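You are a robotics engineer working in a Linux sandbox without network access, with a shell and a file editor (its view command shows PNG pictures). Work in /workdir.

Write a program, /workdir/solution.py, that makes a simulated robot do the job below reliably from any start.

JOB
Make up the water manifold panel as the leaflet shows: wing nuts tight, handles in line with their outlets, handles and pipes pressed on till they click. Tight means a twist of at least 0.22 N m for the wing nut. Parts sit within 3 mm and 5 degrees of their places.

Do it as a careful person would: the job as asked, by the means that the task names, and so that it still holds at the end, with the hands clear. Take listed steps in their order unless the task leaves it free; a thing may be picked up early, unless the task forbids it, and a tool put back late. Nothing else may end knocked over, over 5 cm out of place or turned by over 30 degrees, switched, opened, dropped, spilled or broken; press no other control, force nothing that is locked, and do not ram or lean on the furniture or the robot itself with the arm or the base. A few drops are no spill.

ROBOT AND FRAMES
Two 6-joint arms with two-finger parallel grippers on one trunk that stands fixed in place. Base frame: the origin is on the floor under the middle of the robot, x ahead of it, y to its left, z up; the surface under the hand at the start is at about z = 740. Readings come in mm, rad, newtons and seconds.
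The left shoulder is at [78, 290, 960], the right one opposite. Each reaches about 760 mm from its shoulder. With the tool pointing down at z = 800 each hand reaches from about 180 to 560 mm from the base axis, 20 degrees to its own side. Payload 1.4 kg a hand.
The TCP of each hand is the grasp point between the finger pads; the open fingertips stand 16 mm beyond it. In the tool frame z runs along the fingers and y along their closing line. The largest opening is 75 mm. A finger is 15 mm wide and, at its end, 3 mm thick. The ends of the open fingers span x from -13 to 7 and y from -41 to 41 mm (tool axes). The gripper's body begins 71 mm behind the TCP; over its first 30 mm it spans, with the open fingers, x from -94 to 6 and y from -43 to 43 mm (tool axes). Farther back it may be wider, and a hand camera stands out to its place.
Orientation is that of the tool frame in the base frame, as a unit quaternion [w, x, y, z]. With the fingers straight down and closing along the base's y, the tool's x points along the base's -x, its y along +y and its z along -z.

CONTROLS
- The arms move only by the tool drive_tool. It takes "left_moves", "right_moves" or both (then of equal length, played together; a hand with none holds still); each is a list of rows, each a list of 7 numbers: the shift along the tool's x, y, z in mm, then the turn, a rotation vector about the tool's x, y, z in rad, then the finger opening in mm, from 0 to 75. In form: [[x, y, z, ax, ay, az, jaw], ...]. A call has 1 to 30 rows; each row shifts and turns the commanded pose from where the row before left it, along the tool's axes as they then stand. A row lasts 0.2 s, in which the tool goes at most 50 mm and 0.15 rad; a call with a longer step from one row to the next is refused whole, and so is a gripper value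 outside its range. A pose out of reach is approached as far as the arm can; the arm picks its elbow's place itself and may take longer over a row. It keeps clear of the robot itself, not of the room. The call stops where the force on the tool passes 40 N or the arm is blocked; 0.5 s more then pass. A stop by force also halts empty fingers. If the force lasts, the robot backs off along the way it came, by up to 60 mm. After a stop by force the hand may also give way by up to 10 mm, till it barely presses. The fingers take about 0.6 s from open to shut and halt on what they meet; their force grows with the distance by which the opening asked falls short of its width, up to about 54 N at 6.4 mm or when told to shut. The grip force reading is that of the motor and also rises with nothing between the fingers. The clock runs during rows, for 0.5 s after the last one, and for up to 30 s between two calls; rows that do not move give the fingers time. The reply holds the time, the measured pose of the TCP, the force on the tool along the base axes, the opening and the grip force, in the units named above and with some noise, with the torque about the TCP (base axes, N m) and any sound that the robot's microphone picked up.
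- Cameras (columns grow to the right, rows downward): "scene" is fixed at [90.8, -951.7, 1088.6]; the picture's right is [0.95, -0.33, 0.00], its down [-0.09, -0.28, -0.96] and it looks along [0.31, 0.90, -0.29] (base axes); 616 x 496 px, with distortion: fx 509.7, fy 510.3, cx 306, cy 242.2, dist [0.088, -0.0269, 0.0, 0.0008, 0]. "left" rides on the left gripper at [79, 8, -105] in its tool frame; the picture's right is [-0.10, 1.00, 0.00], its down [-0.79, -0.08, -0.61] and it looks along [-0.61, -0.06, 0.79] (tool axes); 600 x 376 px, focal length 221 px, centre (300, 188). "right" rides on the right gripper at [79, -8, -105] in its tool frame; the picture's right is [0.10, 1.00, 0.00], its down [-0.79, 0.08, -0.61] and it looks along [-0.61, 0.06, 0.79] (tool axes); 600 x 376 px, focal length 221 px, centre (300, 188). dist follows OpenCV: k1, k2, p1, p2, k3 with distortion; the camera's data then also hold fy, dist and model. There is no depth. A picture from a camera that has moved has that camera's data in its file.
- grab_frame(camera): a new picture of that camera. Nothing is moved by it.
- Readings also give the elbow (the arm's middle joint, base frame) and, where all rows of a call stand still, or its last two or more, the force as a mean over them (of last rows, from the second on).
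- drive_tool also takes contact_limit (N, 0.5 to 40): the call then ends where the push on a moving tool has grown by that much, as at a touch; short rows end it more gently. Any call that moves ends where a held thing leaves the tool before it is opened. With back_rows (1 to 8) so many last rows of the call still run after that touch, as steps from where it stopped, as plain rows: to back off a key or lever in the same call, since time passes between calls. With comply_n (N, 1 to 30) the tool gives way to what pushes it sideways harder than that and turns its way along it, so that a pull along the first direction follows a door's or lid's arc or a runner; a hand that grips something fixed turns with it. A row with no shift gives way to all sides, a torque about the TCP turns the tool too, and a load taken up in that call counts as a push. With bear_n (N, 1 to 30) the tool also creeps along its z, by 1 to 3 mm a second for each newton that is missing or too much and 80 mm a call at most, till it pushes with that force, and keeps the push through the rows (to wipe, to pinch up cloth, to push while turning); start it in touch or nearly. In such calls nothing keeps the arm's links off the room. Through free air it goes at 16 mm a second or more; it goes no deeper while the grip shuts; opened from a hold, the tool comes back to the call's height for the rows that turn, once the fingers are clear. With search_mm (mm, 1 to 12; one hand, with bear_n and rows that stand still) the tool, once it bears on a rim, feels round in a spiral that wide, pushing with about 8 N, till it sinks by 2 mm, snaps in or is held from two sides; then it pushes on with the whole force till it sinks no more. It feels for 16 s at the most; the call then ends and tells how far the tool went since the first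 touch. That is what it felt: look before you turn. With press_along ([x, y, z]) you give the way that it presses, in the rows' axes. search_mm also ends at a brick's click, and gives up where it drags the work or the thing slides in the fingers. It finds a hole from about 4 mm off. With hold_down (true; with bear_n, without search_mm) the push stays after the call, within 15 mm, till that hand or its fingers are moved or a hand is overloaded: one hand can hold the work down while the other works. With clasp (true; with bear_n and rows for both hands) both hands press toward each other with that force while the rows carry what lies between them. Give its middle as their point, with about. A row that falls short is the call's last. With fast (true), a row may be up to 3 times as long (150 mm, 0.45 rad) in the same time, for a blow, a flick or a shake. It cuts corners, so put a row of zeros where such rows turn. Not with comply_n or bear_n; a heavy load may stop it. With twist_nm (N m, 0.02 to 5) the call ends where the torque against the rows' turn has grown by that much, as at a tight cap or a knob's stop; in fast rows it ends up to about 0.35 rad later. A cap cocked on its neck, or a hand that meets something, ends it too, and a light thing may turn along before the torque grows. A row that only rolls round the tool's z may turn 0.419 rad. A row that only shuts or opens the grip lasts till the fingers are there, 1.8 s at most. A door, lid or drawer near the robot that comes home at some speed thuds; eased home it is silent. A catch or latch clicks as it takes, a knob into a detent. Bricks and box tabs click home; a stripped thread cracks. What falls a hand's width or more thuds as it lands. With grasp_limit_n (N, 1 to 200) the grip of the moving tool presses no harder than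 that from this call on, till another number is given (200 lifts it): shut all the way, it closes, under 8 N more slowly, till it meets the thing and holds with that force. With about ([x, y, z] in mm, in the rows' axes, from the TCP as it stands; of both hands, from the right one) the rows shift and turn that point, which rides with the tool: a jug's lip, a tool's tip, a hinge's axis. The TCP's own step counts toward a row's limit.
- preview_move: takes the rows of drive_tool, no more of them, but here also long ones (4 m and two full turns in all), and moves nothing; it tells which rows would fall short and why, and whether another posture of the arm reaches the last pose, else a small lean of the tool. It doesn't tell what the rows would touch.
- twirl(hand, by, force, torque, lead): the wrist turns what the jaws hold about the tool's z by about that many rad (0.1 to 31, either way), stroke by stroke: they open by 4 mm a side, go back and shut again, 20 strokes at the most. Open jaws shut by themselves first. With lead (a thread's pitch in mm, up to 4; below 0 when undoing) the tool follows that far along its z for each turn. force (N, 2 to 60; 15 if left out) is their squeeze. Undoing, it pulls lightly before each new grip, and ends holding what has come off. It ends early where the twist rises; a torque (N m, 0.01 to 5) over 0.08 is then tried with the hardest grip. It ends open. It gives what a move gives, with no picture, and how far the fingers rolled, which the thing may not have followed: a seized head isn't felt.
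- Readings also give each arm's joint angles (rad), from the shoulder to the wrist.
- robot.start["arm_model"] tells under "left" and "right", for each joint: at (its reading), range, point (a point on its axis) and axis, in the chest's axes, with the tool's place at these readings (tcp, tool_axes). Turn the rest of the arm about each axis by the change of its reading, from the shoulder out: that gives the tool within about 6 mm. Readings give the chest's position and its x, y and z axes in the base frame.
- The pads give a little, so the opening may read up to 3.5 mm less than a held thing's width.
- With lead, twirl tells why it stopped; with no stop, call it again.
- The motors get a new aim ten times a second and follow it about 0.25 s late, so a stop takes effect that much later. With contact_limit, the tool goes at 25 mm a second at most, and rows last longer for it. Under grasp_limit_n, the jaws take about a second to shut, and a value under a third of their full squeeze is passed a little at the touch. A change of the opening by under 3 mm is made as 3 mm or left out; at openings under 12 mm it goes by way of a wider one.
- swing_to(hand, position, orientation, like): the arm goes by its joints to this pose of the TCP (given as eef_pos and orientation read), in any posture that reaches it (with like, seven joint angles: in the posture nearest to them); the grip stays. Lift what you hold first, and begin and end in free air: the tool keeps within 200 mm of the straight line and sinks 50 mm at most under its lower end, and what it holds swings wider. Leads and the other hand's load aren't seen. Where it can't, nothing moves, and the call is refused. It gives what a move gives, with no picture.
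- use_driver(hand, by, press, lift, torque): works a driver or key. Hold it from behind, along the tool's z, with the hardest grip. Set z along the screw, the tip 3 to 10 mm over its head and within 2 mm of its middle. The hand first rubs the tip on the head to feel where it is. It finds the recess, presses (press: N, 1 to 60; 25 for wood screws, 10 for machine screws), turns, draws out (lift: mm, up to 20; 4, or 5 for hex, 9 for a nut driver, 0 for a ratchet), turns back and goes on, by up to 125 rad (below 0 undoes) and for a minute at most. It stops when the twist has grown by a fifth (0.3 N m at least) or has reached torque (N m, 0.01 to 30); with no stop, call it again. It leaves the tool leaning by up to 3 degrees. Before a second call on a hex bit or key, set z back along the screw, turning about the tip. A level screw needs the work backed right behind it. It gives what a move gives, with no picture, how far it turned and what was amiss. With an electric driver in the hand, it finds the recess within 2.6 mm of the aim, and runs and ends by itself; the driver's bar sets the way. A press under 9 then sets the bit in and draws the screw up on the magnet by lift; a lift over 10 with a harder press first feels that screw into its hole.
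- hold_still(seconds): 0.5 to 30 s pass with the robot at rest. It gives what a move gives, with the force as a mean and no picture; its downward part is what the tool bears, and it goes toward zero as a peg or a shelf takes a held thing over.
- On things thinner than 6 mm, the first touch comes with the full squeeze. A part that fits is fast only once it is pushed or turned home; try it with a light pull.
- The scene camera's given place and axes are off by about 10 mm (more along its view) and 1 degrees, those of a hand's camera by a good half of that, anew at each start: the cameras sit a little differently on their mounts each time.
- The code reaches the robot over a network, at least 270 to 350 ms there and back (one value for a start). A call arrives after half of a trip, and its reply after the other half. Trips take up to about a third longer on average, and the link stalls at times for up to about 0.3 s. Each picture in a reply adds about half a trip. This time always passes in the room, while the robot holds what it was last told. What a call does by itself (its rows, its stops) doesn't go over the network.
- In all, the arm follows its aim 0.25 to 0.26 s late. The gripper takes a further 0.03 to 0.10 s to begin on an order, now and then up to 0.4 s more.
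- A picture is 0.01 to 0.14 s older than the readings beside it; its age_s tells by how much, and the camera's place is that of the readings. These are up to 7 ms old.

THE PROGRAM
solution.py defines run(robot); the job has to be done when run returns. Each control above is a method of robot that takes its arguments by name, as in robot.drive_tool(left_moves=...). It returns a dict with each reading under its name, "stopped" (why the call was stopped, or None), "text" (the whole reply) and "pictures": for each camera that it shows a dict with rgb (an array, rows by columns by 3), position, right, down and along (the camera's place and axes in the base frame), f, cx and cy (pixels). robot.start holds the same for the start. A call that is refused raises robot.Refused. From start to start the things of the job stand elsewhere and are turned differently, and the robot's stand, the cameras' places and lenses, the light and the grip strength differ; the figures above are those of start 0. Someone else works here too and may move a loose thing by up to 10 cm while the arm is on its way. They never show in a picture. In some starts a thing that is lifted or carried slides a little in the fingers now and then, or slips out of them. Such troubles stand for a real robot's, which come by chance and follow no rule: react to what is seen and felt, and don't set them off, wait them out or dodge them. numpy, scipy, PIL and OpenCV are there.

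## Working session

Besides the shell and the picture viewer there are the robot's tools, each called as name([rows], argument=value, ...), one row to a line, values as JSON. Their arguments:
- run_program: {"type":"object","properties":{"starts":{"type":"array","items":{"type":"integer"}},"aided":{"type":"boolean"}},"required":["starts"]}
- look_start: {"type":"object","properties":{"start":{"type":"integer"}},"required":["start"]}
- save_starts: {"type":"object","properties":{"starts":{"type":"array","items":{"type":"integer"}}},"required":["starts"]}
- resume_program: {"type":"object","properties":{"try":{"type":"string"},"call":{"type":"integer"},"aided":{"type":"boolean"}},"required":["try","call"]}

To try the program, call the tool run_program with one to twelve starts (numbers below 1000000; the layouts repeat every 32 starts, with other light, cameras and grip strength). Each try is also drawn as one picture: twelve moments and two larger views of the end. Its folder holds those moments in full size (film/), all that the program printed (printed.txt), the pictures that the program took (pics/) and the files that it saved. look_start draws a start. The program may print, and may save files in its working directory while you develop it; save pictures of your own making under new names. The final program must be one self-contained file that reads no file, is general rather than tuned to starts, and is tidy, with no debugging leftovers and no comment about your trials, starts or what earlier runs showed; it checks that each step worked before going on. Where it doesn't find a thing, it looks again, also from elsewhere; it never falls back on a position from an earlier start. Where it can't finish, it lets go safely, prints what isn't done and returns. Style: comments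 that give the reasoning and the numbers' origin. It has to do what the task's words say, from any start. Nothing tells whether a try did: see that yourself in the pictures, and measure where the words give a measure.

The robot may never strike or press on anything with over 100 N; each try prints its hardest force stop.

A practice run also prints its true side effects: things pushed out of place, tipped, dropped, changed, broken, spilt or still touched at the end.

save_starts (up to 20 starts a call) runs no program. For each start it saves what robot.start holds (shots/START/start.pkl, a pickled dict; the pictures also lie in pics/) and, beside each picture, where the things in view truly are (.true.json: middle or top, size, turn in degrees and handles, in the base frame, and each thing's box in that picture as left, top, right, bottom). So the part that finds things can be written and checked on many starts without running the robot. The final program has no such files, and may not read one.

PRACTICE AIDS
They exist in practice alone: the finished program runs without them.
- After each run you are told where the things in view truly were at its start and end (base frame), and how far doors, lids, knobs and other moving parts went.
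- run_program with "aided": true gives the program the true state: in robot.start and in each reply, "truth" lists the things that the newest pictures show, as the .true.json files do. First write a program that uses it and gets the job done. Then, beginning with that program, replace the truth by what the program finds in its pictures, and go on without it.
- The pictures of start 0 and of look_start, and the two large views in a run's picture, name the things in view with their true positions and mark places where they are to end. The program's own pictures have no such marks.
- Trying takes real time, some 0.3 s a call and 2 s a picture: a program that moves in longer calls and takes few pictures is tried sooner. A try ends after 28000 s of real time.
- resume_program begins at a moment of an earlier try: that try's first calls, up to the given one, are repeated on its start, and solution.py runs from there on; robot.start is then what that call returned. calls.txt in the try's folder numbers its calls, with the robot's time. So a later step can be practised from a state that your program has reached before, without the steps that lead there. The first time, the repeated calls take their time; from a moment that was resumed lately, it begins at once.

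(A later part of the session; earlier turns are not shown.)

```bash
cd /workdir; grep -n "PRINT\|SHOVE\|ROUTE red handle\|ROUTE blue handle" runs/032_start3/trace.txt | cut -c1-170
```

```text
152:[205 516s] ROUTE blue handle [ 239. -261.  763.] tilt 1 cost 0.9 right w 16.0 d 7 lean [1. 0.] goal 4 [277. -56. 755.] 4s
267:[394 960s] PRINT Trouble: the clamp bar is not right on its seat
464:[913 2425s] ROUTE red handle [ 295. -445.  763.] tilt 2 cost 0.8 right w 16.0 d 7 lean [2. 0.] goal 0 [ 468. -282.  811.] 1s
487:[948 2504s] ROUTE red handle [ 288. -538.  763.] tilt 0 cost 0.9 right w 16.0 d 7 lean [0. 0.] goal 0 [ 467. -232.  811.] 1s
629:[1104 2884s] PRINT Trouble: I do not find a red handle
631:[1104 2885s] ROUTE blue handle [276. -56. 763.] tilt 1 cost 0.8 right w 16.0 d 7 lean [1. 0.] goal 0 [ 333. -283.  811.] 1s
655:[1140 2994s] ROUTE blue handle [266.  55. 763.] tilt 1 cost 1.0 right w 16.0 d 7 lean [1. 0.] goal 0 [ 332. -233.  811.] 1s
681:[1178 3108s] ROUTE blue handle [284.  10. 763.] tilt 1 cost 0.8 right w 16.0 d 7 lean [1. 0.] goal 0 [ 331. -183.  811.] 1s
819:[1331 3483s] PRINT Trouble: I do not find a red handle
935:[1452 3773s] PRINT Trouble: I do not find a red handle
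1053:[1574 4060s] PRINT Trouble: I do not find a red handle
1169:[1691 4346s] PRINT Trouble: I find no way to grip the red handle and put it in place
1174:[1700 4365s] ROUTE red handle [ 329. -644.  749.] tilt 0 cost 19.3 right w 40.0 d 12 lean [1. 0.] goal None [315.  -4. 755.] 5s
1185:[1712 4390s] PRINT Trouble: the grip on the red handle reads 17.5 mm
1305:[1887 4778s] PRINT Trouble: I do not find a red handle
1308:[1890 4782s] PRINT Not done: 3 x red pipe not fitted, 3 x blue pipe not fitted, 1 x red handle not fitted
1309:[1890 4783s] PRINT calls 1890 secs 4783 cpu 1144
```

```bash
cd /workdir; ls; wc -l src/*.py; ls runs | tail -12
```

```text
D.pkl
__pycache__
bak
exp
par.pkl
pics
runs
shots
solution.py
src
start0
tools
view
   269 src/arm.py
   242 src/find.py
   260 src/hands.py
    13 src/head.py
   338 src/job.py
   100 src/kin.py
   262 src/plan.py
   120 src/shapes.py
   101 src/solid.py
    91 src/space.py
   389 src/work.py
   457 src/world.py
  2642 total
030_start15
030_start30
030_start4
030_start6
031_start30
031_start37
031_start4
031_start50
032_start3
032_start36
032_start40
032_start55
```

```bash
cd /workdir; cat src/work.py
```

```text
# ---------------------------------------------------------------- looking

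class Part(Thing):
    def __init__(self, world, kind):
        super().__init__(world, kind.name, kind.shape)
        self.kind, self.seat = kind, None   # the seat is set once it is fitted
        self.way = self.width = None        # how it was last gripped, and how wide it is there
        self.home = None                    # where it lay when it was first taken up
        self.stops = self.presses = 0       # how often it has been set down since its turn came, and pressed on
        self.baulks = 0                     # how often in a row it could not be taken up
        self.decoys = []                    # places where something else may have passed for it
        self.colour = kind.shape.stuff[0]
        self.tight, self.stalls = False, 0  # of a nut: how many strokes in a row the twist has ended,
        self.twists = []                    # and all twists that were read while it was turned

    @property
    def middle(self):
        return carry(self.T, self.shape.middle[None])[0]

    @property
    def exposed(self):
        """Whether it lies beside the tray, in front of which the bench ends after 40 mm."""
        return self.middle[2] < MAT_Z + 3

    def doubt(self, yaw, tilt, level, height):
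        """The covariance of its pose when it may have turned about its middle and shifted."""
        A = adjoint(pose(None, self.shape.middle))
        return A @ spread(self.T[2, :3], yaw, tilt, level, height) @ A.T

    def lay(self, T, carrier, *doubt):
        self.put(T, 0, carrier)
        self.loosen(self.doubt(*doubt))
        self.misses = 0


class Lookout:
    """The robot with all that it knows about the work, and how it comes to know it."""
    SURE, LOST = 0.55, 0.36   # a thing's share of matched edges: it is surely there; it is not
    HIGH = MAT_Z + 125        # the fingers keep above this till all tall things are found

    def __init__(self, robot):
        self.robot, self.world = robot, World()
        self.surveyed = self.troubled = False
        self.arms = left, right = [Arm(self.world, robot, hand) for hand in ('left', 'right')]
        left.other, right.other = right, left
        for arm in self.arms:   # its own fingers tell how each camera sits
            self.world.fit(View(arm, robot.start['pictures'][arm.hand]), [arm.fingers], 3, 32)
        self.panel, self.tray = Thing(self.world, 'panel', panel_shape()), Thing(self.world, 'tray', tray_shape())
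        self.leaflet = Ghost(leaflet_shape(), pose(None, [190, 0, BENCH_Z - MAT_Z]), self.tray)   # till seen: right behind it

        def several(kind, count):
            return [Part(self.world, kind) for _ in range(count)]

        self.manifolds = {colour: several(manifold_kind(colour), 1) for colour in (RED, BLUE)}
        self.pipes = {colour: several(pipe_kind(colour), 3) for colour in (RED, BLUE)}
        self.handles = {colour: several(handle_kind(colour), 3) for colour in (RED, BLUE)}
        self.bars, self.nuts = several(bar_kind(), 2), several(nut_kind(), 2)
        # They are sought in this order: the faint edges of the bars stand out once all else is accounted for.
        self.parts = sum([*self.manifolds.values(), *self.pipes.values(), *self.handles.values(), self.nuts, self.bars], [])
        Thing(self.world, 'stand', stand_shape(), 0, rough=True).local = np.eye(4)
        self.blank = self.world.save()

    def standing(self, but=()):
        """All that has been found and is not in a hand."""
        return [t for t in self.world.things() if not isinstance(t.carrier, Arm) and t not in but]

    def loose(self):
        return [part for part in self.parts if part.seat is None and part.local is not None]

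    def relief(self, posts=(), but=(), more=()):
        return Relief(self.standing(but) + [self.leaflet] * (self.tray.local is not None) + list(more), posts)

    def nearest(self, point):
        return min(self.arms, key=lambda arm: np.linalg.norm(point - arm.chain.point[0]))

    def look(self, arm, watch=None, doubt=(0.08, 0.05, 2.5, 1), turns=(0,)):
        """Takes a picture and fits all that is known to it; the watched part may have moved, and turned by one of these angles."""
        world, view = self.world, arm.picture()
        things = self.standing() + [arm.fingers] + [arm.held] * (arm.held is not None)
        ground = [self.panel, self.tray] + [part for part in self.parts if part.seat is not None]
        before, fits = world.save(), []
        # Where the picture and the model disagree, the arm's play has flipped or the panel was shoved.
        for play, shove in ((0, 0), (4, 0), (1, 5)):
            world.restore(before)
            arm.loosen(play)
            self.panel.loosen(spread(Z, shove / 200, 0, shove, 0))
            view.report = world.fit(view, things)
            share = view.share(*ground)
            fits.append((self.SURE if share is None else share - 0.05 * len(fits), view.report, world.save()))
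            if fits[-1][0] >= self.SURE:
                break
        share, view.report, after = max(fits, key=lambda fit: fit[0])
        world.restore(after if share > self.LOST else before)
        if arm.held is not None:   # it may have slid along the pads or turned between them
            A = adjoint(inv(arm.held.local) @ pose(None, [0, 0, 8]))
            play, good = ([0.01, 0.05, 0.01, 2.5, 0.3, 2.5], 0.5) if arm.held.kind.small else ([0.04, 0.2, 0.06, 3.5, 0.4, 3.5], 0.76)
            self._refit(view, arm.held, A @ np.diag(np.square(play)) @ A.T, good=good)
        if watch is not None:
            self._refit(view, watch, watch.doubt(*doubt), turns)
        for thing in self.parts + [self.panel]:
            share = view.share(thing)
            if share is not None:
                thing.misses = 0 if share > self.SURE else thing.misses + (share < self.LOST)
        world.even_out(view)
        view.anchor(self.panel if self.tray.local is None else self.tray)
        return view

    def _refit(self, view, part, cov, turns=(0,), good=0.76):
        """Fits a part that matches poorly again, with more freedom, and keeps that if it is clearly better."""
        if view.share(part) is None:
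            return
        (first, length), saved = view.report[part], self.world.save()
        best = saved
        for turn in turns:
            if view.share(part) < good:   # at its true pose a part mostly matches better than this
                self.world.restore(saved)
                part.local = part.local @ pose(spin(Z, turn))
                part.loosen(cov)
                share, seen = self.world.fit(view, [part], 3).get(part, (0, 0))
                if share > max(first + 0.1, view.share(part)) and seen > max(0.7 * length, 25):
                    view.report[part], best = (share, seen), self.world.save()
        self.world.restore(best)

    def viewpoint(self, arm, target, relief, distance, low, unlike=()):
        """A near pose from which the hand's camera sees the point freely and from a new side."""
        count = 3000
        azimuth, lean, roll, u, v, far = DICE.uniform([-np.pi, 0, -np.pi, -0.3, -0.5, distance[0]],
                                                      [np.pi, 0.75, np.pi, 0.3, -0.25, distance[1]], (count, 6)).T
        R = tool(azimuth, lean, roll)
        seen = carry(arm.lens, unit(np.c_[u, v, np.ones(count)]) * far[:, None])
        T = poses(R, target - np.einsum('nij,nj->ni', R, seen))
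        T = T[T[:, 2, 3] > low + 16]
        T = T[arm.reaches(T, relief) > 0.1]
        eyes = (T @ arm.lens)[:, :3, 3]
        sights = unit(eyes - target)
        cost = np.linalg.norm((arm.chain.ik(T)[0] - arm.q) * [1, 1, 1, 0.5, 0.5, 0.3], axis=1) + 6 * (0.75 - sights[:, 2]).clip(0)
        for sight in unlike:
            cost += 6 * (0.65 - np.linalg.norm(sights - sight, axis=1)).clip(0)
        best = np.argsort(cost)[:300]
        best = best[(arm.clearance(T[best], relief) > arm.CLEAR) & ~relief.hides(eyes[best], target)]
        return T[best[0]] if len(best) else None

    def park(self, arm):
        if abs(arm.q - arm.rest).max() > 0.2:
            arm.go(arm.true(arm.rest), self.relief(), 0)

    def visit(self, arm, target, distance, low, unlike=()):
        """Takes the camera to where it sees the point, from farther off if need be; tells whether it could."""
        self.park(arm.other)
        relief = self.relief(arm.other.column)
        for more in (0, 70, 160):
            T = self.viewpoint(arm, target, relief, np.add(distance, more), low, [unit(v.camera[:3, 3] - target) for v in unlike])
            if T is not None and arm.way_to(arm.reading(T), relief) is not None:
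                arm.go(T, relief)
                return True
        return False

    def inspect(self, target, above, count=2, **how):
        """Looks closely at a point from so many sides, with the fingers at least so far above it."""
        arm, views = self.nearest(target), []
        for _ in range(count):
            if self.visit(arm, target, (165, 200), target[2] + above, views):
                views.append(self.look(arm, **how))
        return views

    def find_panel(self, arm, fresh):
        """Finds the panel by its two strips and looks at it till the arm's errors are known."""
        self.park(arm.other)
        good, tried = [], []
        for turn in range(16):
            if fresh:   # from about 300 mm out the camera sees the bench up to the leaflet; the arm pans till the strips show
                azimuth = -arm.side * (0.65, 1.0, 0.3, 1.3, 0)[turn % 5]
                p = arm.chain.point[0] + spin(UP, azimuth) @ [(330, 270, 360, 300)[turn // 5], 0, 0]
                arm.go(pose(tool(azimuth, 0.05), [p[0], p[1], MAT_Z + 240]), self.relief(arm.other.column))
            elif not self.visit(arm, self.panel.T[:3, 3], (260, 330) if good else (320, 380), self.HIGH, tried[-3:]):
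                continue
            view, saved = arm.picture(), self.world.save()
            strips = find_strips(view)
            if strips and fresh:
                hot, cold = strips
                self.panel.put(pose(spin(UP, np.arctan2(*(hot - cold)[1::-1])), (hot + cold) / 2 - 4 * UP), spread(Z, 0.2, 0.001, 40, 0.1))
            if strips and len(good) < 2:
                pin(self.world, view, self.panel, [[108.2, 0, 4], [-108.2, 0, 4]], strips, 4)
            unsure = not (strips or good)   # then the edges may lie as far off as 10 degrees of the arm's errors put them
            if strips or not fresh:
                view.report = self.world.fit(view, [self.panel, arm.fingers], 3, 40 if unsure else 18)
            if (view.share(self.panel) or 0) > 0.5 + 0.12 * unsure:
                fresh = False
                self.world.even_out(view)
                good.append(view)
            else:
                self.world.restore(saved)
            if not fresh:
                view.anchor(self.panel)
                tried.append(view)
            if len(good) == 4:
                return
        raise Trouble('the %s camera does not find the panel' % arm.hand)

    def track_panel(self, view):
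        """Fits the panel and all that is on it from random places within the 10 cm by which it may have been moved."""
        things = [thing for thing in self.standing() if self.panel in (thing, thing.carrier)]
        self.world.fit(view, [self.tray, view.limb.fingers])
        T, saved = self.panel.T, self.world.save()
        best = self.SURE, saved
        for k in range(60):
            shift = spin(UP, 2.4 * k) @ X * 16 * k ** 0.5   # a sunflower's spiral covers the ground evenly
            self.world.restore(saved)
            self.panel.put(moved(T @ pose(spin(Z, DICE.normal() * min(k / 50, 0.1))), shift), spread(Z, 0.12, 0.002, 16, 0.2))
            view.report = self.world.fit(view, [self.panel], 3, 34)
            if (view.share(self.panel) or 0) > self.LOST:
                view.report = self.world.fit(view, things + [self.tray])
                best = max(best, (view.share(*things) or 0, self.world.save()), key=lambda fit: fit[0])
            if best[0] > 0.7:
                break
        self.world.restore(best[1])
        return best[0] > self.SURE

    def find_panel_again(self):
        arm, views = self.nearest(self.panel.T[:3, 3]), []
        for _ in range(4):
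            if self.visit(arm, self.panel.T[:3, 3], (300, 360), self.HIGH + 40, views):
                views.append(arm.picture())
                found = self.track_panel(views[-1])
                views[-1].anchor(self.tray)
                if found:
                    self.panel.misses = 0
                    return self.inspect(self.panel.T[:3, 3], 130)
        raise Trouble('I do not find the panel again')

    def find_tray(self, arm):
        """The panel lies about in the tray's middle; the mat's rim tells where exactly."""
        T = moved(self.panel.T, (MAT_Z - BOARD_Z) * UP)
        for turn in range(6):
            guess = pose(self.panel.T[:3, :3] @ spin(Z, np.pi * (self.panel.T[0, 0] < 0)), T[:3, 3])
            if self.visit(arm, carry(guess, np.array([[-40 + 15 * turn, arm.side * 230, 0]]))[0], (290, 350), self.HIGH):
                view, saved = arm.picture(), self.world.save()
                self.world.fit(view, [self.panel, arm.fingers])
                self.tray.put(guess, spread(Z, 0.06, 0.001, 15 + 10 * turn, 0.3))
                view.report = self.world.fit(view, [self.tray, self.panel], 4, 50)
                if (view.share(self.tray) or 0) > 0.55:   # from afar, a rim's two edges pass for each other
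                    return self.tray.loosen(spread(Z, 0.005, 0, 8, 0))
                self.world.restore(saved)
        raise Trouble('I do not find the tray')

    def find_leaflet(self, views):
        """The leaflet's foot is where the bench's wood ends behind the tray."""
        grid = np.mgrid[190:300:3, -150:151:10, 0:1][..., 0].transpose(1, 2, 0) + (BENCH_Z - MAT_Z) * UP
        wood = clues(views, self.standing(), WOOD, carry(self.tray.T, grid)).mean(1)
        self.leaflet.local[0, 3] = grid[np.argmax(wood <= 0.5 * wood.max()), 0, 0] - 3

    def recognise(self, part, views, point, reach):
        """How well the pictures show such a part near the point, its pose there, and whether it leans."""
        search = Search(views, part.kind, point, reach, self.standing([part]))
        if not search.patches:
            return 0, None, False
        T, leans = search.lying(part.kind.rests + part.kind.odd_rests * (part.home is not None))
        if any(np.linalg.norm(carry(T, part.shape.middle[None]) - decoy) < part.shape.radius + 10 for decoy in part.decoys):
            return 0, None, False
        return search.share(T) * (0.93 if leans else 1), T, leans

    def accept(self, part, share, T, leans):
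        if share > part.kind.least:
            part.lay(T, self.tray, 0.05, 0.1 if leans else 0.015, 1.5, 1.5 if leans else 0.4)
            part.misses = 2 * (leans or share < part.kind.least + 0.08)   # then it wants a closer look
        return share > part.kind.least

    def reconsider(self, part, view):
        """From afar one side of a handle may pass for another; a close picture overrules that if it is clear."""
        search = Search([view], part.kind, part.middle, 6, self.standing([part]))
        if search.patches:
            T, leans = search.lying(part.kind.rests)
            if T[:3, 2] @ part.T[:3, 2] < 0.5 and search.share(T) > max(search.share(part.T), part.kind.least) + 0.05:
                self.accept(part, search.share(T), T, leans)

    def hunches(self, kind, views, count):
        """The places that most likely hold an unknown part of this kind."""
        places = np.mgrid[-230:250:4, -520:521:4, 0:1][..., 0].transpose(1, 2, 0)
        grid = carry(self.tray.T, places)
        grid[..., 2] = Relief(self.standing()).top(grid) + min(kind.shape.radius / 3, 20 if kind.mass else 8)
        density = clues(views, self.standing(), kind.pattern.own, grid)
        density[(places[..., 0] > self.leaflet.local[0, 3] - 10) & (abs(places[..., 1]) < 260)] = 0
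        density[(abs(places[..., :2]) > [165, 400]).any(2)] *= 0.6   # the room beyond the bench shows there too
        density = cv2.GaussianBlur(density, (0, 0), kind.shape.radius / 11)
        peaks = (density == cv2.dilate(density, np.ones((int(kind.shape.radius / 4) * 2 + 1,) * 2))) & (density > 0.03)
        return grid[peaks][np.argsort(-density[peaks])[:count]]

    def pick_out(self, parts, views):
        """Finds in these pictures those of the parts that are still missing."""
        self.find_pipes(views)
        for kind in dict.fromkeys(part.kind for part in parts if part.local is None):
            missing, found = [part for part in parts if part.kind is kind and part.local is None], []
            for point in self.hunches(kind, views, 2 * len(missing) + 3):
                found.append(self.recognise(missing[0], views, point, 8 + kind.shape.radius / 3))
                if sum(share > kind.least + 0.1 for share, _, _ in found) == len(missing):
                    break
            for share, T, leans in sorted(found, key=lambda find: -find[0]):
                taken = [part.middle for part in self.parts if part.local is not None]
                if missing and share and all(np.linalg.norm(carry(T, kind.shape.middle[None]) - p) > 14 for p in taken):
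                    if self.accept(missing[0], share, T, leans):
                        missing.pop(0)

    def find_pipes(self, views):
        """Which colour of pipe stands in each of the tray's blocks, if any."""
        # Half of the points lie on its axis and half on its wall, as from above the axis shows only the dark bore.
        points = np.array([spin(UP, 2.4 * k) @ [7 * (k % 2), 0, 26 + k] for k in range(60)])
        for x, y in [(x, side * y) for x, y in RACK for side in (1, -1)]:
            T = self.tray.T @ pose(None, [x, y, 0])
            shares = {colour: clues(views, [self.panel, self.tray], colour, carry(T, points)).mean() for colour in self.pipes}
            colour = max(shares, key=shares.get)
            missing = [pipe for pipe in self.pipes[colour] if pipe.local is None]
            if missing and shares[colour] > 0.35 and all(np.linalg.norm(part.middle - T[:3, 3] - 45 * UP) > 20 for part in self.loose()):
                missing[0].lay(T, self.tray, 0.01, 0.015, 1, 0.3)

    def stations(self, arm):
        """Points that together show one arm's half of the tray and of the bench round it; first the blocks, which fix the tray."""
        places = (90, 370), (-110, 360), (-130, 220), (-150, 70), (30, 240), (150, 60)
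        return carry(self.tray.T, np.array([(x, arm.side * y, 0) for x, y in places]))

    def survey(self):
        """Calibrates each arm on the panel and looks over its half of the tray."""
        views = []
        if self.troubled:   # begin afresh, with the other arm
            self.world.restore(self.blank)
            self.arms.reverse()
        for arm in self.arms:
            arm.jaw = 0.0   # shut fingers hide least
            self.find_panel(arm, self.panel.local is None)
            if self.tray.local is None:
                self.find_tray(arm)
            own = []
            for point in self.stations(arm):
                if self.visit(arm, point, (235, 280), self.HIGH, own[-1:]):
                    own.append(self.look(arm))
            views += own
        self.find_leaflet(views)
        for _ in range(2):   # the second time, the parts found so far no longer draw the eye
            self.pick_out(self.parts, views)
        self.surveyed = True
        for part in self.parts:   # sought now, so that nothing is set down on it
            with suppress(Trouble):
                if part.local is None:
                    self.locate(part)

    def confirm(self, part, point):
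        """Looks closely for the part at a point; it stays an obstacle there while the hand is near."""
        views = self.inspect(point, 30 + part.shape.radius / 2)
        part.local = None
        self.find_pipes(views)
        if part.local is None:
            self.accept(part, *self.recognise(part, views, point, 8 + part.shape.radius / 4))
        part.misses = 0
        return views

    def locate(self, part):
        """Finds a part anew: where I last had it, then round that place, then all over the bench."""
        last, views = self.panel.T[:3, 3], []
        if part.local is not None:
            last, views = part.middle, self.confirm(part, part.middle)
        ring = list(np.append(last[:2], MAT_Z) + spin(UP, np.arange(4) * np.pi / 2) @ [70, 0, 0]) * bool(views)
        corners = carry(self.tray.T, np.array([(x, y, 0) for x in (-150, 0, 150) for y in (-400, -170, 170, 400)]))
        rest = sorted([*corners, *self.stations(self.arms[0]), *self.stations(self.arms[1])], key=lambda p: np.linalg.norm(p - last))
        for point in ring + rest:
            if part.local is None and views:
                self.pick_out([part], views[-4:])
                if part.local is not None:
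                    views += self.confirm(part, part.middle)
            if part.local is not None:
                return
            arm = self.nearest(point)
            if self.visit(arm, point, (210, 260), self.HIGH - 20, views[-1:]):
                views.append(self.look(arm))
        part.decoys.clear()
        raise Trouble('I do not find a %s' % part.name)

    def review(self, wanted):
        """Finds the wanted part if it is missing, and every loose one that is not where I thought."""
        if self.panel.misses >= 2:
            self.find_panel_again()
        for part in [part for part in self.loose() if part.misses >= 2 and part is not wanted]:
            with suppress(Trouble):   # it is sought again when its turn comes
                self.locate(part)
        if wanted.local is not None and wanted.baulks >= 4:
            wanted.decoys.append(wanted.middle)
            wanted.local, wanted.baulks = None, 0
        if wanted.local is None or wanted.misses >= 2:
            self.locate(wanted)
```

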